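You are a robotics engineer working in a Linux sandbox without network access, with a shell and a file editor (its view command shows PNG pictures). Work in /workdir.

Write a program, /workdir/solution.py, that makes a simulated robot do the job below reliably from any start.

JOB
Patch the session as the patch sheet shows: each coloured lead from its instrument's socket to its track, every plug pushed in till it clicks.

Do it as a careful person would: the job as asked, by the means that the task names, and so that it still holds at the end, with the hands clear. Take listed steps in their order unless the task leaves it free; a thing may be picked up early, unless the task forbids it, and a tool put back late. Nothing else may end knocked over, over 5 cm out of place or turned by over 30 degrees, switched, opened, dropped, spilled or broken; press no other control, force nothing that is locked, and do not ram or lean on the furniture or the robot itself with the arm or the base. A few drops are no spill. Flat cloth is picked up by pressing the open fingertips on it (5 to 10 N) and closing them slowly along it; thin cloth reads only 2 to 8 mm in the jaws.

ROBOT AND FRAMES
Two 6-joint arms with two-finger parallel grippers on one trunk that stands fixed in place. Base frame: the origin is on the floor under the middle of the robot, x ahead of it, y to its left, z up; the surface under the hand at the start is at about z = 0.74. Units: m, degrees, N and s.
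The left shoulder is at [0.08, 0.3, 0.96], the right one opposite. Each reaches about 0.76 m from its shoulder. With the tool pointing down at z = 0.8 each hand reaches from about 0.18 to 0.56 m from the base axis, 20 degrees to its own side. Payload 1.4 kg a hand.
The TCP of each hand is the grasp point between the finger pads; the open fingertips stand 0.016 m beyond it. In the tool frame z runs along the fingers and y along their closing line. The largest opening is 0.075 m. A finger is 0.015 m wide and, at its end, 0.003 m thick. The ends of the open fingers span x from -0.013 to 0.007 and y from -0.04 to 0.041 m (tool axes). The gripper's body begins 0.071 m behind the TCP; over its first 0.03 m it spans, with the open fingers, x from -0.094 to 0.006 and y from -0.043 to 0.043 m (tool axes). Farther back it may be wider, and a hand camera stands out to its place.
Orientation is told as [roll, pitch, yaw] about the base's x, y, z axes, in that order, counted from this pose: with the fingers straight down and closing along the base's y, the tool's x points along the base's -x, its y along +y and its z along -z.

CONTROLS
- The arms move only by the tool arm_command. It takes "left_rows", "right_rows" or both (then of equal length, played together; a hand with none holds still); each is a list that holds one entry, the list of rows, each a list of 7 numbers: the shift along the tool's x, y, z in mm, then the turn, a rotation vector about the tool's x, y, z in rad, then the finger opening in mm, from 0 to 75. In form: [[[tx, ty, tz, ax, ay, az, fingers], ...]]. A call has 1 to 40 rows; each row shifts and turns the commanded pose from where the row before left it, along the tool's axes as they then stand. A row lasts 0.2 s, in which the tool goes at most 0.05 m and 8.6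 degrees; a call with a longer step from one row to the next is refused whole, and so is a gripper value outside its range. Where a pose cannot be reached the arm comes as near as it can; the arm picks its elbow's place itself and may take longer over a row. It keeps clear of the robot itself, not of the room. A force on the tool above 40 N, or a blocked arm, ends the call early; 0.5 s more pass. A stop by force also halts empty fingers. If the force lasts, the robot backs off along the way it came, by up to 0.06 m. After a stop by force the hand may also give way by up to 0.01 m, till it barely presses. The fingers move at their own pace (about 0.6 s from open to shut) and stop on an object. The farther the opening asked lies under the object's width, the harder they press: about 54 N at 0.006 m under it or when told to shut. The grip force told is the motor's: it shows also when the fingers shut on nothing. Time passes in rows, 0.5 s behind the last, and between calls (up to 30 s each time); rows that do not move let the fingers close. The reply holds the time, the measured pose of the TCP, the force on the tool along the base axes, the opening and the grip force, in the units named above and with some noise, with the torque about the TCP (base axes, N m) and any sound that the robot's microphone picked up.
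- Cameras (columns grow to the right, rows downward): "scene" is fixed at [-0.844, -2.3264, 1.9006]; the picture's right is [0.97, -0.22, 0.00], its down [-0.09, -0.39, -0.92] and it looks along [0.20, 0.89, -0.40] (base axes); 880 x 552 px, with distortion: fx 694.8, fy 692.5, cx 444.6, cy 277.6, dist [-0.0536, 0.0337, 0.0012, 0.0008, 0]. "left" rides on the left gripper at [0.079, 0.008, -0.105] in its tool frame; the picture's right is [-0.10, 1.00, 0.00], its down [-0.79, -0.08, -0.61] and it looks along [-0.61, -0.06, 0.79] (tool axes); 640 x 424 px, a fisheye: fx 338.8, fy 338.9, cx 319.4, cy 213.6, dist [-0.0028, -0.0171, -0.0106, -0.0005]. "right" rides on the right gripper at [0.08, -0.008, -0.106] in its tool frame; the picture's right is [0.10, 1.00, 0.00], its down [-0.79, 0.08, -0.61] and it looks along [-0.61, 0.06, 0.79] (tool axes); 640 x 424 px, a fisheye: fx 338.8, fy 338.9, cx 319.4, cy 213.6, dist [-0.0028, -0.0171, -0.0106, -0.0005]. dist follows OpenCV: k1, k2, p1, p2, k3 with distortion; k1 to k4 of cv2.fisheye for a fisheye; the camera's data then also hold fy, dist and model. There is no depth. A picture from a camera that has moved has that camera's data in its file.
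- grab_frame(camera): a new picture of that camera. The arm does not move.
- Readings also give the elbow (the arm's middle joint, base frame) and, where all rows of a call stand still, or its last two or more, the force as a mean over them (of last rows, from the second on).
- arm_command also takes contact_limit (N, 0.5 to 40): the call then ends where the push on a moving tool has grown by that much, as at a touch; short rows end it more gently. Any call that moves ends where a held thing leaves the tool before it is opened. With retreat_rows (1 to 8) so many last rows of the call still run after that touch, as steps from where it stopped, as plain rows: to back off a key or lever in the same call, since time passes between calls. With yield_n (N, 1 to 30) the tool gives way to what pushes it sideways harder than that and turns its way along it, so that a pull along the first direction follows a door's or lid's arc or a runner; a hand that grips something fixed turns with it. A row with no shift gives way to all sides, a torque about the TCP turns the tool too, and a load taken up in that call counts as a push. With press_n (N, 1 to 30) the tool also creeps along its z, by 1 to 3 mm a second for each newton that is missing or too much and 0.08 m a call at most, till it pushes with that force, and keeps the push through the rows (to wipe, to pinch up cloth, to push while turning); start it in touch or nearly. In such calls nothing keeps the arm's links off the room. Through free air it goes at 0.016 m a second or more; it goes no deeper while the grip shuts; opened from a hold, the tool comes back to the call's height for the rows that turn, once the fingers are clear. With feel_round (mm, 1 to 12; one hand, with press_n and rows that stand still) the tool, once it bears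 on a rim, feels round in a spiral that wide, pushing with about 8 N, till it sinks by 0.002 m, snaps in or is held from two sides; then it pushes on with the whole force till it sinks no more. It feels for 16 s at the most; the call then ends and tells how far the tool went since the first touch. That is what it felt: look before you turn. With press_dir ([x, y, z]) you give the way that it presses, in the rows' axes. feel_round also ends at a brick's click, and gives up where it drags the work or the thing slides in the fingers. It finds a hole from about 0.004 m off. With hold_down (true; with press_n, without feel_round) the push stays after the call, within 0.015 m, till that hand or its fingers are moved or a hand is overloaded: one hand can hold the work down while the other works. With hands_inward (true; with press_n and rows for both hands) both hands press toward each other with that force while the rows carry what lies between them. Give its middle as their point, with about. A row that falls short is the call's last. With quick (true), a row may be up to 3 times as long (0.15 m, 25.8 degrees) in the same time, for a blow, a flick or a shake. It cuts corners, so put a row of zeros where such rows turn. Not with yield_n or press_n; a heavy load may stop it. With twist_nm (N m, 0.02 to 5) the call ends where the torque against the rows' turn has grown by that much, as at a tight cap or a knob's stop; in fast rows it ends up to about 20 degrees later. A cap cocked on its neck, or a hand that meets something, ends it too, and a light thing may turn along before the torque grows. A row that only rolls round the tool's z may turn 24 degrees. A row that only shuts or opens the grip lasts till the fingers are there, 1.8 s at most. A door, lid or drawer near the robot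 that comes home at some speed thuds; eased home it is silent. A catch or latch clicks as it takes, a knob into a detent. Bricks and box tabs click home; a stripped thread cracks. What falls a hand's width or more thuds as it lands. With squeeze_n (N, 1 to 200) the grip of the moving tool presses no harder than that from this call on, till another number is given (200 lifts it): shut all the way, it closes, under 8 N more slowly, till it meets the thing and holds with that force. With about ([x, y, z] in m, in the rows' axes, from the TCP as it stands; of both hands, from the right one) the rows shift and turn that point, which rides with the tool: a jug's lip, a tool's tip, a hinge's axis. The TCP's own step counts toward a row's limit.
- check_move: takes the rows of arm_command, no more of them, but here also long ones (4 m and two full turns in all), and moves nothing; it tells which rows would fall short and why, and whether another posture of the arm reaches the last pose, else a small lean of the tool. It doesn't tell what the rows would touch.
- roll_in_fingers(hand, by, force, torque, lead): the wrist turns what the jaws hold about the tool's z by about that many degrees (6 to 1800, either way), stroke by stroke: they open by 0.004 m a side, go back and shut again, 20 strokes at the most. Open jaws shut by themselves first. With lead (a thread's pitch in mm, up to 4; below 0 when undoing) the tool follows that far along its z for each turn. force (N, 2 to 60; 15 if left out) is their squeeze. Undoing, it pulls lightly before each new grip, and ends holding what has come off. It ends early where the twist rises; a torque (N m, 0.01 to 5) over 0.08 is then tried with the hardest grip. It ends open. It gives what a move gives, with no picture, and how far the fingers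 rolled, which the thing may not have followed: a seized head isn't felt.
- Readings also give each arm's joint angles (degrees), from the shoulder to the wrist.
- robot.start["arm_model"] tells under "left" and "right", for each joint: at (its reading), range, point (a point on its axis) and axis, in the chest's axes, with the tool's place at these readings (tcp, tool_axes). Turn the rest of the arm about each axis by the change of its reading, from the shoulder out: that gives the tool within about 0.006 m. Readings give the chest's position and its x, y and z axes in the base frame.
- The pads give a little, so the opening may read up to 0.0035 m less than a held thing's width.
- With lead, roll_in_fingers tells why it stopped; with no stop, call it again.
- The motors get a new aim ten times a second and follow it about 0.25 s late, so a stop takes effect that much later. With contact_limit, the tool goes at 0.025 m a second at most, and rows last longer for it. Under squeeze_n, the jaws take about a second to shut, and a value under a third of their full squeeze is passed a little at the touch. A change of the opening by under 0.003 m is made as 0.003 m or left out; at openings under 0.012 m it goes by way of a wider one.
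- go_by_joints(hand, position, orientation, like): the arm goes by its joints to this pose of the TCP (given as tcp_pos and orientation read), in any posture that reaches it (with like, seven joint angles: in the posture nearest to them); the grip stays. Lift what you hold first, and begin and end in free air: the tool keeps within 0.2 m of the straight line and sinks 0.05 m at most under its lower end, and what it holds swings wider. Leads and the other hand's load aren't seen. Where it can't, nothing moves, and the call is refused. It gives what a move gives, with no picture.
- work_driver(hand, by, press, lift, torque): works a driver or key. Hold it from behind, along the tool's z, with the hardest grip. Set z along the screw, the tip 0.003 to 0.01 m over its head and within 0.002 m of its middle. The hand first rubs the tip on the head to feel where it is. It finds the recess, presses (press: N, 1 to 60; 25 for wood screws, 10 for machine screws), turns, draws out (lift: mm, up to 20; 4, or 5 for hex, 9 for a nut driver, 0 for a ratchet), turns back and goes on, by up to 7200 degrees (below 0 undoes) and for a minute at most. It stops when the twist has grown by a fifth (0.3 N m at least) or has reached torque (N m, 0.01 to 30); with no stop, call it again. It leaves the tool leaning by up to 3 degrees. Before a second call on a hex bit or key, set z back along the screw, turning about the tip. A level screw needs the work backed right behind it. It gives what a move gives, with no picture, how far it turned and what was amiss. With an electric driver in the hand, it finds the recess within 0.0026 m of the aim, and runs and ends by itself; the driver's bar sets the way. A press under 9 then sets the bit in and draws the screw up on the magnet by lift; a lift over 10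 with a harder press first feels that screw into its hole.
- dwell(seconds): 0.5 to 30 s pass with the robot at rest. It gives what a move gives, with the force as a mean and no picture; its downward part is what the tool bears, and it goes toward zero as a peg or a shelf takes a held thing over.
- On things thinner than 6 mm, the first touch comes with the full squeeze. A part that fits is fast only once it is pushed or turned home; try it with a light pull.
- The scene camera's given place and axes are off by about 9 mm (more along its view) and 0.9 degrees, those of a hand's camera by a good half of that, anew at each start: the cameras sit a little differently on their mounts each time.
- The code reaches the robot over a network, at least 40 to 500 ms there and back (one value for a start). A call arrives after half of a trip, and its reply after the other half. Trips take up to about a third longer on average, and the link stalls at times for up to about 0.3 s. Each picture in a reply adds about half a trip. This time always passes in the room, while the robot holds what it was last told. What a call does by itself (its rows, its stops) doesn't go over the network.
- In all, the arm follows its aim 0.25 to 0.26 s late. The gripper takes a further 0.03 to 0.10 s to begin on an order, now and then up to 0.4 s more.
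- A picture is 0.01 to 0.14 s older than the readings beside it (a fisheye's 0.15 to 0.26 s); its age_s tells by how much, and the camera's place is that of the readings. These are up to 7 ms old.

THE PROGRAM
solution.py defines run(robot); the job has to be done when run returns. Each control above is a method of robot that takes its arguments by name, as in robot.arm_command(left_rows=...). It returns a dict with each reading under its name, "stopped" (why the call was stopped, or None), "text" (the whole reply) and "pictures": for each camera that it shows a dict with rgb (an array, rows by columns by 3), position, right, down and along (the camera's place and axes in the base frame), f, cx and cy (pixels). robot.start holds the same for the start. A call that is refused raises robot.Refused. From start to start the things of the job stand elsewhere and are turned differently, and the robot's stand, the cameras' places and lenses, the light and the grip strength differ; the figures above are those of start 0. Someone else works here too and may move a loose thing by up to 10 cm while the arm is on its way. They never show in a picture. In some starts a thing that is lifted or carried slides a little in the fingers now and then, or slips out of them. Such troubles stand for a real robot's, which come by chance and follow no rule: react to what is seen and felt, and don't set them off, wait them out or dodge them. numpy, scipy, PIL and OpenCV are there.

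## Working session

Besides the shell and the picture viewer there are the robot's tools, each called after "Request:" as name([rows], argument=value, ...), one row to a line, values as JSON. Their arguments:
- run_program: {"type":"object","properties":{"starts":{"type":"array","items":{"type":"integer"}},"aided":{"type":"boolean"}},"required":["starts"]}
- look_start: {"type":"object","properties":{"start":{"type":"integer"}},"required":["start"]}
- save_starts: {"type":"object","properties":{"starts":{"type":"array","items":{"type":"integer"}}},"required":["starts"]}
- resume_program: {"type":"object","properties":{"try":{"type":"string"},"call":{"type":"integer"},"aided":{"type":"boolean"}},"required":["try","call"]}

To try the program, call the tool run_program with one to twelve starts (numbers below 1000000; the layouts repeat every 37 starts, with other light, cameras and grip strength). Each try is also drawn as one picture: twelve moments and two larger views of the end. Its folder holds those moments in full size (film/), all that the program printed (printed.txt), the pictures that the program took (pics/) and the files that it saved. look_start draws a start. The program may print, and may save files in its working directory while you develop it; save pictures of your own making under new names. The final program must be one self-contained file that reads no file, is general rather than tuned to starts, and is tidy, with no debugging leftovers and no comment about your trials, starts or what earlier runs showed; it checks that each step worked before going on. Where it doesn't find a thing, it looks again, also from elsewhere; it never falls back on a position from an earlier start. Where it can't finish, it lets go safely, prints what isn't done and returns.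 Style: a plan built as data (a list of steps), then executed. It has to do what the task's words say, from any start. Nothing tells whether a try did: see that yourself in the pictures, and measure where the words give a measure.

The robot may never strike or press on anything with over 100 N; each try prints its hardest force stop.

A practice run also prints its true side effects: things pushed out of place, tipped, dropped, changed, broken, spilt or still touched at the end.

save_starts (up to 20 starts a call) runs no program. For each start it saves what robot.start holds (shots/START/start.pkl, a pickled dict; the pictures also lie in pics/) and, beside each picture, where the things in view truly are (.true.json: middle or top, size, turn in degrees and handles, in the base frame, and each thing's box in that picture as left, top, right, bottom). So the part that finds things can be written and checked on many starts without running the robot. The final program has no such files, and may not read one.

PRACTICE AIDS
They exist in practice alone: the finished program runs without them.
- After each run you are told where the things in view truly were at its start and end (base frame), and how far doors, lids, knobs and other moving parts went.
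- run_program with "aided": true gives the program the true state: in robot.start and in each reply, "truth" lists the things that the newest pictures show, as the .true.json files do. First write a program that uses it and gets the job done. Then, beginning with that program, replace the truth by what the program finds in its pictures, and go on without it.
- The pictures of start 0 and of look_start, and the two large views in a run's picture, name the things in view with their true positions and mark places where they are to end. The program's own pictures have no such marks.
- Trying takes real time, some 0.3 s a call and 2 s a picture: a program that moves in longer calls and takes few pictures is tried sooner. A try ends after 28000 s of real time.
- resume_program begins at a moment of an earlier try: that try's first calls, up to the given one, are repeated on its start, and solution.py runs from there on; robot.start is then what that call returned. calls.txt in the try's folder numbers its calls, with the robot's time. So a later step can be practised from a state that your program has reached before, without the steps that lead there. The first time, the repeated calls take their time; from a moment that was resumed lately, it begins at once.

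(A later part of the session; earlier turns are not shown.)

```bash
cd /workdir; cat runs/014_start3/log.txt | tr -s ' '; tail -n +6 runs/014_start2/log.txt | tr -s ' '
```

```text
right [2.5 1.9 1.3 3.3 1.9 2.5 3. 2.1 3.9 2.4] [ 0.1 0.3 -0.1 -1.6 -0.1 -0.1 -0.5 -0.9 0.7 -0.6 -0.7 -0.2 0.7 1.2 -1.2] 5
green 11 [(0.58, -71.0, -91.0, 0), (0.56, -71.0, -47.0, 0)]
 hover 0.68 [-2.03 -0.44 0. ] 0.1
 down [-0.88 -0.02 0.33] [-0.2 0.04 0.31] width 0.0131 held [-1.85 0. 10.88]
 bay [0.36 1.48 0.1 ] [ 0.01 -0.46 0.11] 30
 F 2 p 0.0 y 0.0 [ 2.7 -1.2 1.1] [-0.5 -0.4 -0.2] [ 1. -0. -1.] [0. 0.1 0. ] 
 F 2 p 0.0 y 0.0 [ 8.2 -1.3 0.5] [-0.6 -0.3 -0.3] [-1. -1. 1.] [ 0. -0. 0.] 
 F 2 p 0.0 y 0.0 [13. -2.1 0.4] [-0.6 -0.4 -0.3] [-2. -0. 2.] [ 0. -0.1 -0. ] 
 F 4 p 0.0 y 0.0 [14.5 -3. -0.3] [-0.7 -0.1 -0.4] [-2. -1. -2.] [-0.1 0.1 -0.1] 
 F 4 p 0.0 y 0.0 [15.7 -3.1 0.1] [-0.6 0.1 -0.4] [-6. -1. 1.] [ 0. -0. -0.] 
 F 4 p 0.0 y 0.0 [16.3 -2.9 0.4] [-0.8 0. -0.5] [-5. -0. 2.] [ 0. -0.1 -0.1] 
 F 4 p 1.0 y 0.0 [16.1 -2.9 -0.1] [-0.9 1.2 -0.4] [-4. 0. 0.] [0. 0.1 0. ] 
 F 4 p 0.0 y 0.0 [16.4 -2.8 -0.3] [-0.8 0.1 -0.4] [-6. 0. 2.] [-0.1 0. -0.1] 
 F 4 p-1.0 y 0.0 [16.8 -2.6 0.3] [-0.8 -0.7 -0.4] [-4. -0. 2.] [ 0. 0.2 -0.1] 
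 F 4 p-2.0 y 0.0 [16.8 -1.4 1.2] [-0.8 -2. -0.4] [-5. -1. 5.] [-0. 0.2 -0.1] 
 F 4 p-3.0 y 0.0 [16.6 -3.1 1.6] [-0.9 -3. -0.4] [-9. -2. 7.] [-0.1 0.1 -0.1] 
 F 4 p-1.0 y 0.0 [16.7 -3.2 1.3] [-0.9 -1.1 -0.4] [-5. -1. 1.] [-0. -0. -0.] 
 F 4 p-1.0 y 1.0 [17.1 -2.8 1.4] [-0.8 -1.1 0.3] [-6. -0. 2.] [-0. -0.1 -0. ] 
 F 4 p-1.0 y 2.0 [17.4 -2.8 1.5] [-0.5 -1. 0.7] [-4. -0. 1.] [-0. -0. -0.2] 
 F 4 p-1.0 y-1.0 [17.7 -2.8 1.5] [-0.9 -1.1 -1.2] [-3. -0. 0.] [-0. -0. 0.] 
 F 4 p-1.0 y-2.0 [16.9 -2.5 0.7] [-1.2 -0.9 -1.6] [-7. -1. 1.] [ 0. -0.1 0.2] 
 F 4 p-1.0 y 0.0 [17.9 -3. 1.3] [-0.9 -1.2 -0.5] [-6. -1. 3.] [-0. -0.1 -0. ] 
 F 5 p-1.0 y 0.0 [17.7 -2.9 0.9] [-0.9 -0.9 -0.5] [-7. -0. 2.] [ 0. -0.1 -0. ] 
 F 6 p-1.0 y 0.0 [18.1 -3.1 1.1] [-0.9 -1.1 -0.5] [-6. -0. 1.] [-0. 0. -0.] 
 F 7 p-1.0 y 0.0 [17.8 -3. 0.8] [-0.8 -0.9 -0.5] [-8. -0. 2.] [ 0. 0. -0.] 
 F 8 p-1.0 y 0.0 [18. -3.1 0.8] [-0.6 -1.1 -0.4] [-9. 0. 2.] [-0.1 0. -0.1] 
 F 9 p-1.0 y 0.0 [18.2 -3.5 0.5] [-0.9 -0.9 -0.6] [-9. -2. -1.] [ 0. 0.1 -0.1] 
 F10 p-1.0 y 0.0 [18.3 -3.2 0.5] [-0.6 -1.2 -0.5] [-11. -1. 0.] [ 0. 0.1 -0. ] 
 F11 p-1.0 y 0.0 [18.2 -3.1 0.6] [-0.9 -1.1 -0.6] [-12. -0. 0.] [ 0. 0.1 -0.1] 
 F12 p-1.0 y 0.0 [19.2 -3.1 1.1] [-0.8 -1.1 -0.5] [-10. -1. -0.] [-0. 0.2 -0. ] 
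 F13 p-1.0 y 0.0 [20.4 -3.2 0.9] [-0.9 -1.1 -0.7] [-11. 0. -3.] [-0. 0.2 -0. ] 
 F14 p-1.0 y 0.0 [22.1 -3.3 0.5] [-0.9 -1. -0.7] [-13. -0. -2.] [-0. 0.2 -0. ] 
 F15 p-1.0 y 0.0 [24.7 -3.3 0.7] [-0.7 -1.5 -0.6] [-13. -2. -4.] [ 0. 0.3 -0.1] 
 F16 p-1.0 y 0.0 [27. -3.4 1.5] [-0.7 -1.6 -0.7] [-11. -1. -4.] [ 0. 0.3 -0. ] 
 F17 p-1.0 y 0.0 [28.9 -3. 1.3] [-0.7 -1.3 -0.6] [-13. -0. -4.] [ 0. 0.3 -0. ] heard: snap
 cam [27.6 -0.8 2. ] [-0.8 -1.8 -0.2]
 bay after [ 1.51 1.45 -0.25] 0.1
green 4 [(0.57, -69.0, -86.0, -32)]
 hover 0.74 [-0.45 0.07 0. ] -30.7
 down [ 1.19 -1.58 0.49] [-0.42 -0.33 0.03] width 0.0132 held [-2.3 0. 10.5]
 bay [1.16 1.68 0.34] [ 0.03 -0.09 0.19] 33
 F 2 p 0.0 y 0.0 [ 1.8 -2.8 1.1] [-0.1 -0.5 -0.4] [ 1. 0. -2.] [-0. 0.1 0. ] 
 F 2 p 0.0 y 0.0 [ 8.1 -2.7 0.6] [-0.2 -0.8 -0.3] [ 1. -0. -1.] [-0. 0.1 -0. ] 
 F 2 p 0.0 y 0.0 [ 9.6 -2.8 -0.3] [-0.2 0.6 -0.2] [-4. -1. 1.] [ 0. -0. -0.] 
 F 2 p 0.0 y 0.0 [10.4 -2.8 -0.2] [-0.2 0.8 -0. ] [-4. 1. 2.] [-0. -0.2 0. ] 
 F 2 p 0.0 y 0.0 [10. -3. -0.8] [-0.4 0.9 -0.1] [-5. -1. 2.] [ 0. -0.1 -0. ] 
 F 2 p 0.0 y 0.0 [10.8 -2.4 -0.5] [-0.4 0.8 -0. ] [-4. -0. 3.] [-0. -0.1 -0. ] 
 F 2 p 0.0 y 0.0 [11.1 -2.8 -0.4] [-0.2 0.9 -0. ] [-4. -0. 3.] [ 0. -0.1 0. ] 
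 F 2 p 0.0 y 0.0 [10.5 -3.5 -1.1] [-0.2 1.2 -0.1] [-6. -0. 2.] [ 0. -0.1 0. ] 
 F 2 p 0.0 y 0.0 [10.3 -3.2 -1.2] [-0.2 0.9 -0.1] [-5. -1. 0.] [ 0. 0. -0.] 
 F 2 p 0.0 y 0.0 [11.2 -3.6 -0.4] [-0.1 1.2 -0. ] [-4. -1. 2.] [-0. -0.1 -0. ] 
light 0.0132 19.8
 F 3 p 0.0 y 0.0 [10.6 -3.1 -0.9] [-0. 0.5 -0.2] [-4. 1. -0.] [-0. 0. 0.] 
 F 4 p 0.0 y 0.0 [10.3 -3.1 -1.3] [ 0.1 0.5 -0.1] [-6. -1. -2.] [ 0. 0.1 -0. ] 
 F 5 p 0.0 y 0.0 [11.2 -2.7 -0.3] [-0.1 0.1 -0.3] [-4. -0. -2.] [0. 0.1 0. ] 
 F 6 p 0.0 y 0.0 [12.4 -3. -0.8] [-0.1 0.3 -0.3] [-5. 1. -3.] [-0. 0.2 -0. ] 
 F 7 p 0.0 y 0.0 [15.2 -2.8 0.3] [-0.2 0.1 -0.3] [-5. -0. -3.] [-0. 0.2 0. ] 
 F 8 p 0.0 y 0.0 [16.9 -3.3 0.4] [-0.3 -0. -0.2] [-6. 0. -2.] [-0. 0.2 -0. ] 
 F 9 p 0.0 y 0.0 [17.4 -3.2 0.6] [-0.2 0.2 -0.4] [-8. 0. -2.] [0. 0.1 0. ] 
 F10 p 0.0 y 0.0 [17.1 -3.4 0.2] [-0.1 0.5 -0.4] [-10. -1. -3.] [ 0. 0.1 -0. ] 
 F11 p 0.0 y 0.0 [17.6 -3.1 0.8] [-0. 0.3 -0.5] [-10. 0. -2.] [ 0. 0.1 -0. ] 
 F12 p 0.0 y 0.0 [18.6 -3. 1.5] [ 0.1 -0. -0.5] [-10. 1. 1.] [ 0. 0.1 -0. ] 
 F13 p 0.0 y 0.0 [18.6 -3. 0.4] [ 0. 0.3 -0.3] [-13. 0. -1.] [-0. 0.2 -0. ] 
 F14 p 0.0 y 0.0 [18.6 -3. -0.1] [ 0.3 0.5 -0.3] [-16. 0. 0.] [ 0. 0.1 -0. ] 
 F15 p 0.0 y 0.0 [19.3 -2.8 0.5] [ 0.2 0.4 -0.3] [-13. 1. -1.] [-0. 0.2 -0.1] 
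 F16 p 0.0 y 0.0 [19.2 -3.1 -0.4] [-0. 0.4 -0.4] [-16. 0. -3.] [ 0. 0.3 -0. ] 
 F17 p 0.0 y 0.0 [19.9 -3. 0.4] [-0.1 0.1 -0.5] [-16. -0. -2.] [-0. 0.3 -0. ] 
 F18 p 0.0 y 0.0 [21. -2.9 1.5] [-0. 0.1 -0.5] [-17. 0. -3.] [ 0. 0.3 -0. ] 
 cam [18.3 -0.6 2.4] [-0.1 -0.9 0.1]
 bay after [ 2.52 1.19 -0.43] 0.1
 F 2 p 0.0 y 0.0 [ 1.1 -0.8 0.5] [-0.3 -0. 0. ] [-1. 0. -2.] [0. 0.1 0. ] 
 F 2 p 0.0 y 0.0 [ 7.4 -1.3 0.6] [-0.1 -0.1 -0. ] [ 0. 1. -2.] [-0. 0.1 0. ] 
 F 2 p 0.0 y 0.0 [10.4 -1.7 0.1] [-0.2 0.2 -0. ] [-3. 0. 3.] [-0. -0.1 -0. ] 
 F 2 p 0.0 y 0.0 [12.8 -1.4 0. ] [-0.4 0.5 -0. ] [-3. 0. 1.] [ 0. -0.1 0. ] 
 F 2 p 0.0 y 0.0 [15.6 -1.5 -0.1] [-0.4 0.4 -0. ] [-4. -0. 3.] [ 0. -0. 0.] 
 F 4 p 0.0 y 0.0 [15.5 -1.4 -0.7] [-0.4 0.2 0. ] [-5. -1. -1.] [ 0. 0. -0.] 
 F 4 p 0.0 y 0.0 [16.8 -1.4 0.3] [-0.4 -0.1 -0.1] [-4. 0. 1.] [ 0. 0. -0.] 
 F 4 p 0.0 y 0.0 [16.2 -2.3 -0.6] [-0.4 0.5 -0.1] [-6. -1. 1.] [-0. 0. -0.] 
 F 4 p 1.0 y 0.0 [16.7 -2.1 -0.6] [-0.5 1.4 -0. ] [-6. -0. 2.] [-0. -0.1 -0. ] 
 F 4 p 0.0 y 0.0 [17. -2.3 -0.5] [-0.5 0.2 -0.1] [-6. -1. 2.] [-0. -0. 0.] 
 F 4 p-1.0 y 0.0 [16.6 -2.4 -0.8] [-0.5 -0.5 -0.1] [-6. -1. 1.] [ 0. 0.1 -0. ] 
 F 4 p-2.0 y 0.0 [16.4 -1.3 -0.2] [-0.4 -1.3 0.1] [-4. -1. -1.] [-0. 0.2 -0. ] 
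 F 4 p-3.0 y 0.0 [17.3 -2.3 1.4] [-0.4 -2.8 -0.1] [-4. -0. 3.] [-0. 0.1 -0. ] 
 F 4 p-1.0 y 0.0 [16.7 -2.4 0.4] [-0.5 -0.5 0. ] [-7. -2. 1.] [ 0. -0.1 -0. ] 
 F 4 p-1.0 y 1.0 [17.3 -1.9 0.9] [-0.4 -0.8 0.8] [-6. -0. 2.] [-0. -0.1 -0.1] 
 F 4 p-1.0 y 2.0 [17.3 -1.8 0.5] [-0.1 -0.4 1.3] [-8. -0. 2.] [-0. -0.1 -0.2] 
 F 4 p-1.0 y-1.0 [18. -1.8 1.1] [-0.6 -0.8 -0.8] [-6. 0. 4.] [ 0. -0.1 0. ] 
 F 4 p-1.0 y-2.0 [18.3 -2.1 1.5] [-1. -0.8 -1.3] [-4. -1. 3.] [ 0. -0. 0.1] 
 F 4 p-1.0 y 0.0 [18.3 -1.9 0.8] [-0.4 -0.6 0. ] [-8. 0. 5.] [ 0. -0.2 -0. ] 
 F 5 p-1.0 y 0.0 [17.8 -2.4 -0. ] [-0.6 -0.4 -0.1] [-9. -1. 3.] [ 0. -0.1 -0. ] 
 F 6 p-1.0 y 0.0 [18.2 -2.5 0.4] [-0.5 -0.6 -0. ] [-8. -0. 1.] [-0. 0. -0.] 
 F 7 p-1.0 y 0.0 [18.5 -2.6 0.6] [-0.4 -0.7 -0.1] [-8. -1. 2.] [-0. 0. -0.] 
 F 8 p-1.0 y 0.0 [19. -2.5 0.7] [-0.4 -0.7 0. ] [-9. -1. 3.] [ 0. -0. -0.] 
 F 9 p-1.0 y 0.0 [18.6 -2.9 -0.3] [-0.6 -0.5 0. ] [-12. -1. 1.] [ 0. -0. -0.] 
 F10 p-1.0 y 0.0 [18.7 -2.9 -0.2] [-0.6 -0.7 0.1] [-12. -1. -0.] [ 0. 0. -0.] 
 F11 p-1.0 y 0.0 [19.7 -2.9 0.7] [-0.7 -0.6 -0. ] [-9. -1. -0.] [0. 0.2 0. ] 
 F12 p-1.0 y 0.0 [19.5 -3.2 -0.2] [-0.8 -0.3 0. ] [-14. -0. 2.] [ 0. 0.1 -0. ] 
 F13 p-1.0 y 0.0 [19.9 -3.1 0.3] [-0.8 -0.4 -0. ] [-12. 0. -0.] [-0. 0.2 -0. ] 
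 F14 p-1.0 y 0.0 [20.1 -3.6 0.3] [-0.7 -0.3 -0.1] [-13. -1. 1.] [-0.1 0.2 -0. ] 
 F15 p-1.0 y 0.0 [20. -3.9 -0.4] [-0.9 -0.3 -0.1] [-17. -2. 1.] [-0. 0.1 -0. ] 
 F16 p-1.0 y 0.0 [20.5 -3.6 0.2] [-0.7 -0.5 0. ] [-14. -0. -1.] [-0. 0.2 0. ] 
 F17 p-1.0 y 0.0 [22.3 -3.5 -0. ] [-0.6 -0.7 -0. ] [-13. -0. -5.] [ 0. 0.4 -0. ] 
 F18 p-1.0 y 0.0 [25.1 -3.4 0.5] [-0.5 -1. -0.1] [-12. 1. -7.] [-0. 0.4 -0. ] 
 cam [24.1 -0.4 1.1] [-0.2 -0.9 0.1]
 bay after [1.25 1.38 0.28] 0.1
green 4 [(0.64, -69.0, -86.0, -29), (0.53, 1.0, 23.0, 0)]
 hover 0.82 [-1.38 0.16 0. ] -28.9
 down [ 2.12 -0.03 0.31] [ 0.1 -0.39 0.2 ] width 0.0132 held [-2.31 0. 10.48]
 bay [1.58 1.48 0.21] [ 0.01 -0.03 0.03] 28
 F 2 p 0.0 y 0.0 [ 0.3 -1.5 0.3] [-0.5 -0.1 0.1] [-1. -1. -3.] [-0. 0.1 -0. ] 
 F 2 p 0.0 y 0.0 [ 5.7 -1.2 -0.3] [-0.4 -0.3 -0. ] [ 1. 0. -6.] [-0. 0.3 0. ] 
 F 2 p 0.0 y 0.0 [ 8.6 -1.2 -0.2] [-0.4 0.5 0.1] [-2. -0. -0.] [ 0. 0. -0.] 
 F 2 p 0.0 y 0.0 [10.1 -1.8 0.1] [-0.7 0.8 0. ] [-4. 0. 3.] [-0. -0.1 -0. ] 
 F 2 p 0.0 y 0.0 [10.5 -1.8 -0.1] [-0.8 0.9 0.1] [-4. 0. 3.] [ 0. -0.2 0. ] 
 F 2 p 0.0 y 0.0 [10.9 -2.2 0.2] [-0.8 0.9 -0.1] [-5. -0. 5.] [-0. -0.2 -0. ] 
 F 2 p 0.0 y 0.0 [11. -1.8 -0.1] [-0.8 0.9 0. ] [-5. -1. 6.] [-0. -0.2 0. ] 
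 F 2 p 0.0 y 0.0 [11. -2.5 -0.7] [-0.6 0.9 0.2] [-6. -1. 2.] [-0. -0.1 -0. ] 
 F 2 p 0.0 y 0.0 [12.1 -1.4 0.1] [-0.6 0.7 0.2] [-3. 0. 3.] [ 0. -0.2 -0. ] 
 F 2 p 0.0 y 0.0 [12.1 -2.3 -0.5] [-0.8 0.9 0. ] [-5. -1. 3.] [-0. -0.1 -0. ] 
light 0.0132 17.4
 F 3 p 0.0 y 0.0 [11.8 -1.3 -0.8] [-0.7 0.5 0.2] [-3. -1. -1.] [0. 0.2 0. ] 
 F 4 p 0.0 y 0.0 [12.6 -1.4 0. ] [-0.8 0.3 0.1] [-3. 0. -1.] [0. 0.1 0. ] 
 F 5 p 0.0 y 0.0 [12.3 -1.6 -0.6] [-0.8 0.5 0.2] [-6. -1. -1.] [-0. 0.1 -0. ] 
 F 6 p 0.0 y 0.0 [14.2 -2. 0.4] [-0.7 0.2 0.1] [-3. 0. -1.] [ 0. 0.2 -0. ] 
 F 7 p 0.0 y 0.0 [15.2 -1.8 0.2] [-0.8 0.5 -0.1] [-8. -1. -2.] [-0. 0.1 -0. ] 
 F 8 p 0.0 y 0.0 [15.8 -2.3 0.2] [-1. 0.4 0.1] [-10. -1. -0.] [ 0. 0. -0.1] 
 F 9 p 0.0 y 0.0 [17.2 -3. 0.6] [-0.9 0.1 -0.2] [-7. -1. -2.] [ 0. 0.1 -0. ] 
 F10 p 0.0 y 0.0 [17.4 -3. 0.7] [-1.2 0.3 -0.1] [-10. -1. -0.] [ 0. 0. -0.] 
 F11 p 0.0 y 0.0 [17.4 -3.3 -0.2] [-1.1 0.2 -0.1] [-11. -2. -1.] [-0. 0.2 -0. ] 
 F12 p 0.0 y 0.0 [17.9 -3.4 -0. ] [-0.9 0.3 -0.1] [-12. -2. -2.] [-0. 0.2 -0. ] 
 F13 p 0.0 y 0.0 [17.8 -3.6 -0.4] [-1.2 0.3 -0. ] [-13. -2. -3.] [-0. 0.3 -0.1] 
 F14 p 0.0 y 0.0 [18.8 -3.4 0.5] [-1.3 0.2 -0. ] [-13. -0. -0.] [-0.1 0.2 -0.1] 
 F15 p 0.0 y 0.0 [18.6 -3.7 -0.4] [-1.2 0.4 -0.2] [-16. -2. -2.] [-0. 0.2 -0.1] 
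 F16 p 0.0 y 0.0 [19.7 -3.6 0.6] [-1.2 0.1 0. ] [-14. -1. -1.] [-0.1 0.3 -0. ] 
 F17 p 0.0 y 0.0 [19.6 -4.3 -0.3] [-1.2 0.4 -0.1] [-17. -2. -3.] [ 0. 0.2 -0. ] 
 F18 p 0.0 y 0.0 [20.5 -3.9 0.8] [-1.3 0.3 0. ] [-18. 0. -3.] [-0. 0.2 -0. ] 
 cam [18.6 -0. 1.6] [-0.9 -0.2 0.3]
 bay after [ 2.64 1.21 -0.28] 0.1
```

```bash
cd /workdir; ls; ls src exp runs; wc -l src/*.py dev.py exp/*.py; cat build.sh dev.py
```

```text
__pycache__
a1.py
a10.py
a11.py
a12.py
a2.py
a3.py
a4.py
a5.py
a6.py
a7.py
a8.py
a9.py
base.py
build.sh
cam.py
collect.py
dev.py
exp
exp_lib.py
lib.py
main.py
pics
runs
shots
solution.py
src
start0
t1.py
t2.py
t3.py
t4.py
t5.py
t6.py
t7.py
tmp
tools.py
view.py
exp:
e1.py
e2.py
e3.py
e4.py
e5.py

runs:
003_start0
004_start0
005_start0
006_start0
007_start0
008_start1
008_start10
008_start12
008_start13
008_start22
008_start29
008_start3
008_start5
009_start1
009_start12
010_start12
011_start12
012_start3
013_start2
013_start3
013_start5
013_start6
014_start2
014_start3

src:
00_head.py
10_view.py
20_panel.py
25_plugs.py
30_chain.py
40_hand.py
50_bench.py
   88 src/00_head.py
   67 src/10_view.py
  137 src/20_panel.py
  112 src/25_plugs.py
   51 src/30_chain.py
  187 src/40_hand.py
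   70 src/50_bench.py
   21 dev.py
   20 exp/e1.py
   20 exp/e2.py
   65 exp/e3.py
   67 exp/e4.py
   80 exp/e5.py
  985 total
#!/bin/bash
cd /workdir; cat src/*.py $@ > solution.py; python3 -m py_compile solution.py

import pickle
np.set_printoptions(precision=2,suppress=True,linewidth=200)
LOG=[]
class Spy:
    def __init__(s,robot): s.r=robot; s.start=robot.start; s.Refused=robot.Refused; s.n=0; s.pics=0
    def __getattr__(s,k):
        f=getattr(s.r,k)
        def g(**kw):
            out=f(**kw); s.n+=1
            if k=='grab_frame': s.pics+=1
            if k!='check_move':
                x=[l for l in out['text'].split('\n') if not l.startswith(('left_','right_','chest','time_s','taken')) and 'joints allow' not in l]
                x=[l for l in x if not l.startswith(('stops so far','heard: snap'))]
                if x: print('    [%d]'%s.n,' | '.join(x)[:230])
            return out
        return g
def keep(tag,view,**kw):
    LOG.append(dict(tag=tag,jpg=cv2.imencode('.png',view.rgb)[1],view={k:v for k,v in view.__dict__.items() if k not in('rgb','grey')},**kw))
_out=open('log.txt','w'); _print=print
def print(*a): _print(*a,file=_out,flush=True)
```

```bash
cd /workdir; cat src/00_head.py src/10_view.py src/20_panel.py
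```

```text
"""Patch the session: plug each coloured lead into the sockets that the patch sheet names."""
import math
from dataclasses import dataclass, field

import cv2
import numpy as np
from scipy.optimize import least_squares, linear_sum_assignment

inv = np.linalg.inv
norm = np.linalg.norm

# The bay's frame: origin on the mat under the middle of the front panel, x into the bay, z up.
UPPER = np.array([[0, 0.1875 - 0.05 * i, 0.0747] for i in range(8)])
LOWER = np.array([[0, 0.1625 - 0.05 * i, 0.0330] for i in range(8)])
SOCKETS = np.vstack([UPPER, LOWER])
BAY_HALF_WIDTH, BAY_HEIGHT, BAY_DEPTH = 0.218, 0.102, 0.08
MAT_HEIGHT = 0.748


class Trouble(Exception):
    """A step did not work out."""


# ---------------------------------------------------------------- geometry

def turn(vector):
    return cv2.Rodrigues(np.asarray(vector, float))[0]


def turn_vector(rotation):
    skew = (rotation - rotation.T)[[2, 0, 1], [1, 2, 0]] / 2
    sine, cosine = norm(skew), (np.trace(rotation) - 1) / 2
    if cosine < -0.99:
        return cv2.Rodrigues(rotation)[0].ravel()
    return skew * (math.atan2(sine, cosine) / sine if sine > 1e-12 else 1.0)


def frame(rotation=None, position=(0, 0, 0)):
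    pose = np.eye(4)
    if rotation is not None:
        pose[:3, :3] = rotation
    pose[:3, 3] = position
    return pose


def shift(x=0.0, y=0.0, z=0.0):
    return frame(position=(x, y, z))


def twist(six):
    return frame(turn(six[3:]), six[:3])


def difference(a, b):
    """Shift and turn from pose a to pose b, along the outer axes."""
    return np.r_[b[:3, 3] - a[:3, 3], turn_vector(b[:3, :3] @ a[:3, :3].T)]


def displaced(pose, six):
    return frame(turn(six[3:]) @ pose[:3, :3], pose[:3, 3] + six[:3])


def apply(pose, points):
    return np.asarray(points, float) @ pose[:3, :3].T + pose[:3, 3]


def euler(roll, pitch, yaw):
    r, p, y = np.radians([roll, pitch, yaw])
    return turn([0, 0, y]) @ turn([0, p, 0]) @ turn([r, 0, 0])


def tool_rotation(lean, yaw=0.0, roll=0.0):
    """Fingers down, leaning forward by lean degrees, rolled about the heading, which is yaw."""
    return euler(roll, 0, yaw) @ euler(0, -lean, 0) @ np.diag([-1.0, 1.0, -1.0])


def heading(pose):
    return math.degrees(math.atan2(pose[1, 0], pose[0, 0]))


def wrapped(degrees):
    return (degrees + 180) % 360 - 180


def nearest_rotation(matrix):
    u, _, v = np.linalg.svd(np.array(matrix, float))
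    return u @ v


# ---------------------------------------------------------------- pictures

class View:
    """A fisheye picture with the pose of its camera."""

    def __init__(self, picture):
        self.rgb = np.ascontiguousarray(picture["rgb"], np.uint8)
        self.focal = np.array([picture["f"], picture["fy"]])
        self.centre = np.array([picture["cx"], picture["cy"]])
        self.dist = np.array(picture["dist"], float)
        axes = nearest_rotation(np.array([picture["right"], picture["down"], picture["along"]]).T)
        self.read = frame(axes, picture["position"])
        self.pose = self.read
        self.grey = cv2.cvtColor(self.rgb, cv2.COLOR_RGB2GRAY).astype(np.float32)
        self.bay = None
        self.sees_bay = False

    def stretch(self, angle):
        a, k = angle * angle, self.dist
        return 1 + a * (k[0] + a * (k[1] + a * (k[2] + a * k[3])))

    def pixels(self, local):
        radius = np.hypot(local[..., 0], local[..., 1]) + 1e-12
        angle = np.minimum(np.arctan2(radius, local[..., 2]), 1.45)
        return local[..., :2] * (angle * self.stretch(angle) / radius)[..., None] * self.focal + self.centre

    def project(self, points):
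        return self.pixels(apply(inv(self.pose), points))

    def rays(self, pixels):
        """Unit rays in the camera's own axes."""
        flat = (np.asarray(pixels, float) - self.centre) / self.focal
        radius = norm(flat, axis=-1) + 1e-12
        angle = radius
        for _ in range(8):
            angle = radius / self.stretch(angle)
        return np.concatenate([flat * (np.sin(angle) / radius)[..., None], np.cos(angle)[..., None]], -1)

    def inside(self, pixels, margin=3):
        height, width = self.grey.shape
        return ((pixels[..., 0] > margin) & (pixels[..., 0] < width - 1 - margin)
                & (pixels[..., 1] > margin) & (pixels[..., 1] < height - 1 - margin)
                & (norm((pixels - self.centre) / self.focal, axis=-1) < 1.0))


def sample(image, pixels):
    grid = np.asarray(pixels, np.float32)
    flat = grid if grid.ndim == 3 else grid.reshape(1, -1, 2)
    values = cv2.remap(image, flat[..., 0], flat[..., 1], cv2.INTER_LINEAR, borderMode=cv2.BORDER_REPLICATE)
    return values.reshape(grid.shape[:-1] + image.shape[2:])


def peak(score):
    """Height of a score map's maximum and its place (column, row) from the map's middle."""
    _, best, _, (u, v) = cv2.minMaxLoc(score)
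    if not (0 < u < score.shape[1] - 1 and 0 < v < score.shape[0] - 1):
        return -1.0, np.zeros(2)
    fine = [0.5 * (a - c) / min(a - 2 * b + c, -1e-9) for a, b, c in (score[v, u - 1:u + 2], score[v - 1:v + 2, u])]
    return best, np.array([u, v]) + fine - (np.array(score.shape[::-1]) - 1) / 2


def local_maxima(score, floor, size):
    rows, columns = np.nonzero((score >= cv2.dilate(score, np.ones((size, size), np.uint8))) & (score > floor))
    order = np.argsort(-score[rows, columns])
    return rows[order], columns[order]


# ---------------------------------------------------------------- the bay's front panel

def ring_pattern(step, half):
    radius = np.hypot(*np.meshgrid(*[np.arange(-half, half + 1) * step] * 2))
    pattern = np.where(radius < 0.00385, -0.3, np.where(radius < 0.008, 1.0, 0.0)).astype(np.float32)
    return cv2.GaussianBlur(pattern, (0, 0), max(0.0006 / step, 0.7))


class Panel:
    """Finds the bay in a picture by its socket rings and, once learnt, by its lettering."""

    STEP, HALF = 0.0005, 18

    def __init__(self):
        self.marks = [(socket, ring_pattern(self.STEP, self.HALF)) for socket in SOCKETS]

    def patch(self, view, to_camera, middle, half):
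        span = -np.arange(-half, half + 1) * self.STEP
        y, z = np.meshgrid(span, span)
        pixels = view.pixels(apply(to_camera, middle + np.stack([0 * y, y, z], -1)))
        return sample(view.grey, pixels), view.inside(pixels[half, half], 8)

    def learn(self, views):
        """Adds the labels and the numbers as marks, for they stay in sight when the sockets are full."""
        places = [s + (0, side, 0.0175) for s in UPPER for side in (-0.011, 0.011)]
        places += [s - (0, 0, 0.018) for s in LOWER] + [LOWER[0] + (0, 0.033, -0.018)]
        for place in places:
            cuts = [self.patch(v, inv(v.pose) @ v.bay, place, self.HALF) for v in views]
            cuts = [(cut - cut.mean()) / (cut.std() + 1e-6) for cut, seen in cuts if seen]
            if len(cuts) < 3:
                continue
            usual = np.median(cuts, 0)
            alike = [cut for cut in cuts if (cut * usual).mean() > 0.85 * usual.std()]
            if len(alike) >= 2:
                self.marks.append((place, np.mean(alike, 0).astype(np.float32)))

    def matches(self, view, to_camera, reach):
        points, pixels = [], []
        for middle, pattern in self.marks:
            cut, seen = self.patch(view, to_camera, middle, self.HALF + int(reach / self.STEP))
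            if seen:
                best, (u, v) = peak(cv2.matchTemplate(cut, pattern, cv2.TM_CCOEFF_NORMED))
                if best > 0.8:
                    points.append(middle)
                    pixels.append(view.pixels(apply(to_camera, middle - np.array([0, u, v]) * self.STEP)))
        return np.array(points), np.array(pixels)

    @staticmethod
    def solve(view, bay, points, pixels, firmness, blur):
        """The bay's pose that fits the marks; firmness holds it level, as the guess has it."""
        to_camera = inv(view.pose)

        def misfit(six):
            seen = view.pixels(apply(to_camera @ bay @ twist(six), points))
            return np.r_[(seen - pixels).ravel() / blur, six[:3] / 0.05, six[3:] * (firmness, firmness, 10)]

        fit = least_squares(misfit, np.zeros(6), loss="cauchy", x_scale=0.01)
        errors = norm(fit.fun[:-6].reshape(-1, 2), axis=1) * blur
        return bay @ twist(fit.x), errors

    def track(self, view, bay, reach=0.008, firmness=100):
        """The bay's pose near a guess, or None."""
        guess = bay
        for search, blurs in ((reach, (3.0, 0.7)), (0.002, (0.3,))):
            points, pixels = self.matches(view, inv(view.pose) @ bay, search)
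            if len(points) < 5:
                return None
            for blur in blurs:
                bay, errors = self.solve(view, bay if blur < 0.5 else guess, points, pixels, firmness, blur)
        good = points[errors < 0.8]
        view.marks = len(good)
        return bay if len(good) >= 6 and np.ptp(good[:, 1]) > 0.1 else None

    def survey(self, view, bay):
        """Gives a view its camera's pose as the bay shows it, and the weights that tell how sure that is."""
        view.surveyed = inv(bay) @ view.pose
        points, _ = self.matches(view, inv(view.surveyed), 0.002)
        seen = [view.pixels(apply(inv(displaced(view.surveyed, six)), points)).ravel()
                for six in np.vstack([np.zeros(6), np.eye(6) * 1e-5])]
        slopes = (np.array(seen[1:]) - seen[0]) / 1e-5 / 0.2
        doubt = inv(slopes @ slopes.T + np.eye(6)) + np.diag([0.0004] * 3 + [0.002] * 3) ** 2
        view.trust = np.linalg.cholesky(inv(doubt)).T

    def search(self, view):
        """The bay's pose with no guess at it, or None."""
        y, z = np.meshgrid(view.pose[1, 3] + np.arange(0.7, -0.7, -0.001), np.arange(0.95, 0.65, -0.001))
        planes = []
        for distance in view.pose[0, 3] + 0.12 * 1.1 ** np.arange(16):
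            pixels = view.project(np.stack([0 * y + distance, y, z], -1))
            score = cv2.matchTemplate(sample(view.grey, pixels), ring_pattern(0.001, 10), cv2.TM_CCOEFF_NORMED)
            score[~view.inside(pixels)[10:-10, 10:-10]] = 0
            rows, columns = (index[:40] for index in local_maxima(score, 0.55, 11))
            at = rows + 10, columns + 10
            planes.append((score[rows, columns][:14].sum(), distance, np.c_[y[at], z[at]], pixels[at]))
        for _, distance, spots, pixels in sorted(planes, key=lambda plane: -plane[0])[:3]:
            pairs = self.lattice(spots)
            if len(pairs) < 9:
                continue
            sockets, found = np.array(pairs).T
            guess = shift(distance, *(spots[found] - SOCKETS[sockets, 1:]).mean(0))
            for blur in (30.0, 2.0):
                guess, _ = self.solve(view, guess, SOCKETS[sockets], pixels[found], 1, blur)
            options = [self.track(view, guess @ shift(y=0.05 * k), 0.005, 1) for k in (-2, -1, 0, 1, 2)]
            options = [(len(self.matches(view, inv(view.pose) @ b, 0.002)[0]), b) for b in options if b is not None]
            options.sort(key=lambda option: -option[0])
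            if options and options[0][0] >= 13 and (len(options) == 1 or options[1][0] < options[0][0]):
                return options[0][1]
        return None

    @staticmethod
    def lattice(spots):
        """The largest set of (socket, spot) pairs that lie as the two rows of sockets do."""
        model, best = SOCKETS[:, 1:], []
        for first in spots[:25]:
            for second in spots:
                along = second - first
                if not (-0.066 < along[0] < -0.036 and abs(along[1]) < 0.012):
                    continue
                size = norm(along) / 0.05
                axes = np.array([-along, [along[1], -along[0]]]) / 0.05
                for anchor in (1, 3, 5, 9, 11, 13):
                    expected = first + (model - model[anchor]) @ axes
                    for _ in range(3):
                        gaps = norm(expected[:, None] - spots, axis=2)
                        near = np.nonzero(gaps.min(1) < 0.009 * size)[0]
                        if len(near) < 5 or min((near < 8).sum(), (near >= 8).sum()) < 2:
                            break
                        mapping = cv2.findHomography(model[near], spots[gaps.argmin(1)[near]])[0]
                        if mapping is None:
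                            break
                        expected = cv2.perspectiveTransform(model[None], mapping)[0]
                    else:
                        if len(near) > len(best):
                            best = list(zip(near, gaps.argmin(1)[near]))
        return best
```

```bash
cd /workdir; cat src/25_plugs.py src/30_chain.py
```

```text
# ---------------------------------------------------------------- plugs
# A plug's pose has its origin in the middle of the barrel and its x toward the tip.

BARREL_RADIUS, BARREL_HALF, TIP, TAIL, SHAFT = 0.0067, 0.013, 0.047, 0.023, 0.029
# Against the mat's colour: the lowest and highest hue, and the usual strength.
TINTS = {"red": (-20, 14, 0.9), "orange": (15, 39, 0.7), "yellow": (41, 76, 0.75), "green": (120, 162, 0.63),
         "blue": (205, 241, 0.78), "purple": (242, 280, 0.67), "white": (180, 255, 0.17)}


def ramp(value, low, high):
    return np.clip((value - low) / (high - low), 0, 1)


def tint(rgb, mat):
    """Hue, colour strength and lightness against the mat's colour."""
    red, green, blue = np.moveaxis((rgb + np.float32(8)) / (np.float32(mat) + 8), -1, 0)
    light = (red + green + blue) / 3
    a, b = (2 * red - green - blue) / 2.45, (green - blue) / 1.414
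    return np.degrees(np.arctan2(b, a)), np.hypot(a, b) / light, light


def likeness(rgb, mat, colour):
    """How much each pixel has of a lead's colour; about 1 on the lead itself."""
    hue, strength, light = tint(cv2.GaussianBlur(rgb.astype(np.float32), (0, 0), 0.6), mat)
    low, high, usual = TINTS[colour]
    suits = ramp((high - low) / 2 - np.abs(wrapped(hue - (low + high) / 2)), -4, 4)
    if colour == "white":
        around = cv2.medianBlur(np.uint8(np.clip(light * 120, 1, 255)), 91) / np.float32(120)
        suits = suits * ramp(strength, 0.42, 0.3) * ramp(light / around, 0.7, 1.05)
    return (suits * np.minimum(strength / usual, 1.2) * ramp(light, 0.03, 0.12)).astype(np.float32)


def directions(yaw, pitch):
    return np.stack([np.cos(yaw) * np.cos(pitch), np.sin(yaw) * np.cos(pitch), -np.sin(pitch)], -1)


def outline_score(view, image, places, axes, margin):
    """For each plug (place, axis): colour just inside its outline less colour just outside it."""
    sight = places - view.pose[:3, 3]
    side = np.cross(axes, sight)
    side /= norm(side, axis=1)[:, None]
    over = np.cross(axes, side) * np.where((sight * axes).sum(1) > 0, 1, -1)[:, None]
    sight /= norm(sight, axis=1)[:, None]
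    lengthwise = np.cross(sight, side)
    r, h = BARREL_RADIUS, BARREL_HALF
    # Each point: along the axis, sideways, over; then its outward direction: sideways, lengthwise.
    edge = [(t, s * r, 0, s, 0) for t in np.linspace(-h + 0.002, h - 0.002, 6) for s in (1, -1)]
    edge += [(t, s * w, 0, s, 0) for t, w in ((-0.019, 0.0034), (-0.023, 0.0026)) for s in (1, -1)]
    edge += [(h, r * math.sin(a), r * math.cos(a), 0, 1) for a in (-0.8, -0.5, -0.2, 0.2, 0.5, 0.8)]
    edge += [(-h, r * math.sin(a), -r * math.cos(a), 0.5 * a, -0.9) for a in (-1.0, 1.0)]
    edge = np.array(edge)
    points = places[:, None] + np.einsum("kj,njd->nkd", edge[:, :3], np.stack([axes, side, over], 1))
    outward = np.einsum("kj,njd->nkd", edge[:, 3:], np.stack([side, lengthwise], 1)) * margin
    pixels = view.project(np.concatenate([points - outward, points + outward], 1))
    values = sample(image, pixels) * view.inside(pixels)
    inner, outer = np.split(values, 2, axis=1)
    return (inner - outer).mean(1) * view.inside(pixels).all(1)


def fit_plug(sights, guess, spread):
    """The (x, y, z, yaw, pitch) near a guess whose outline suits the pictures best, and how well."""
    random = np.random.default_rng(0)
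    middle, shape = np.array(guess, float), np.diag(spread)
    for margin in (0.002, 0.002, 0.0015, 0.0015, 0.0012, 0.001, 0.001, 0.001, 0.001):
        tries = middle + random.standard_normal((300, 5)) @ shape
        axes = directions(tries[:, 3], tries[:, 4])
        scores = np.mean([outline_score(v, image, tries[:, :3], axes, margin) for v, image in sights], 0)
        drift = (((tries - guess) / np.maximum(spread, 1e-9)) ** 2).sum(1)
        best = np.argsort(0.003 * drift - scores)[:30]
        shape = np.linalg.qr((tries[best] - middle) / math.sqrt(len(best)), mode="r")
        middle = tries[best].mean(0)
    return middle, scores[best].mean()


def plug_pose(fit):
    return frame(turn([0, 0, fit[3]]) @ turn([0, fit[4], 0]), fit[:3])


def behind_bay(view, places):
    """Whether the bay hides these places from the camera, or stands on them."""
    eye, ends = apply(inv(view.bay), view.pose[:3, 3]), apply(inv(view.bay), places)
    path = eye + (ends[:, None] - eye) * np.linspace(0, 1, 40)[:, None]
    return ((path[..., 0] > -0.004) & (np.abs(path[..., 1]) < BAY_HALF_WIDTH + 0.003)).any(1)


def lying_plugs(view, image, height=BARREL_RADIUS):
    """The plugs of one colour that lie in a picture, as (score, pose), the likeliest first."""
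    thickness = cv2.distanceTransform(np.uint8(image > 0.5), cv2.DIST_L2, 5)
    rows, columns = local_maxima(cv2.GaussianBlur(thickness, (0, 0), 1.5), 2.0, 9)
    rays = view.rays(np.c_[columns, rows]) @ view.pose[:3, :3].T
    ranges = (height - view.pose[2, 3]) / np.minimum(rays[:, 2], -1e-3)
    radii = thickness[rows, columns] * ranges / view.focal[0]
    places = view.pose[:3, 3] + rays * ranges[:, None]
    places = places[(ranges < 0.45) & (radii > 0.004) & (radii < 0.012) & ~behind_bay(view, places)]
    yaw, slide = (a.ravel() for a in np.meshgrid(np.radians(np.arange(0, 360, 10)), np.linspace(-0.012, 0.012, 7)))
    axes, found = directions(yaw, 0 * yaw), []
    for place in places[:30]:
        tries = place + axes * slide[:, None]
        scores = outline_score(view, image, tries, axes, 0.002)
        for sense in (1, -1):
            best = np.argmax(scores * (sense * np.cos(yaw - yaw[scores.argmax()]) > 0))
            if scores[best] > 0.25:
                fit, score = fit_plug([(view, image)], [*tries[best], yaw[best], 0], [0.003, 0.003, 0, 0.15, 0])
                found.append((score, plug_pose(fit)))
    plugs = []
    for score, pose in sorted(found, key=lambda item: -item[0]):
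        whole = view.inside(view.project(apply(pose, [[0.028, 0, 0], [-0.028, 0, 0]]))).all()
        if score > 0.35 and whole and all(norm(pose[:3, 3] - other[:3, 3]) > 0.012 for _, other in plugs):
            plugs.append((score, pose))
    return plugs

# ---------------------------------------------------------------- the arms

class Chain:
    """An arm's six joints."""

    JOINTS = [0, 1, 3, 4, 5, 6]

    def __init__(self, model, chest):
        self.home = np.radians(np.array(model["at"])[self.JOINTS])
        self.limits = np.radians(np.array(model["range"])[self.JOINTS])
        self.points = np.array(model["point"])[self.JOINTS] + chest
        self.axes = np.array(model["axis"])[self.JOINTS]
        self.axes /= norm(self.axes, axis=1)[:, None]
        self.easy = np.radians([0, 20, 60, 50, 90, 0])
        self.tool = frame(nearest_rotation(np.array(model["tool_axes"]).T), np.array(model["tcp"]) + chest)

    def unfold(self, joints):
        """The tool's pose, and each joint's axis and place."""
        rotation, position, axes, points = np.eye(3), np.zeros(3), np.empty((6, 3)), np.empty((6, 3))
        for i, change in enumerate(joints - self.home):
            axes[i], points[i] = rotation @ self.axes[i], rotation @ self.points[i] + position
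            rotation = rotation @ turn(self.axes[i] * change)
            position = points[i] - rotation @ self.points[i]
        return frame(rotation, position) @ self.tool, axes, points

    def forward(self, joints):
        return self.unfold(joints)[0]

    def jacobian(self, joints):
        pose, axes, points = self.unfold(joints)
        return pose, np.vstack([np.cross(axes, pose[:3, 3] - points).T, axes.T])

    def solve(self, pose, joints):
        """Joint angles for a pose, starting from the given ones; None where there are none."""
        for _ in range(30):
            reached, jacobian = self.jacobian(joints)
            error = difference(reached, pose)
            if np.abs(error).max() < 1e-5:
                return joints
            step = np.linalg.solve(jacobian.T @ jacobian + 1e-5 * np.eye(6), jacobian.T @ error)
            joints = joints + step * min(1.0, 0.5 / np.abs(step).max())
        return None

    def slack(self, joints):
        """Degrees to the nearest joint limit, or to a stretched elbow."""
        if joints is None:
            return -180.0
        low = self.limits[:, 0] + np.radians([0, 0, 20, 0, 0, 0])
        return math.degrees(min((joints - low).min(), (self.limits[:, 1] - joints).min()))
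```

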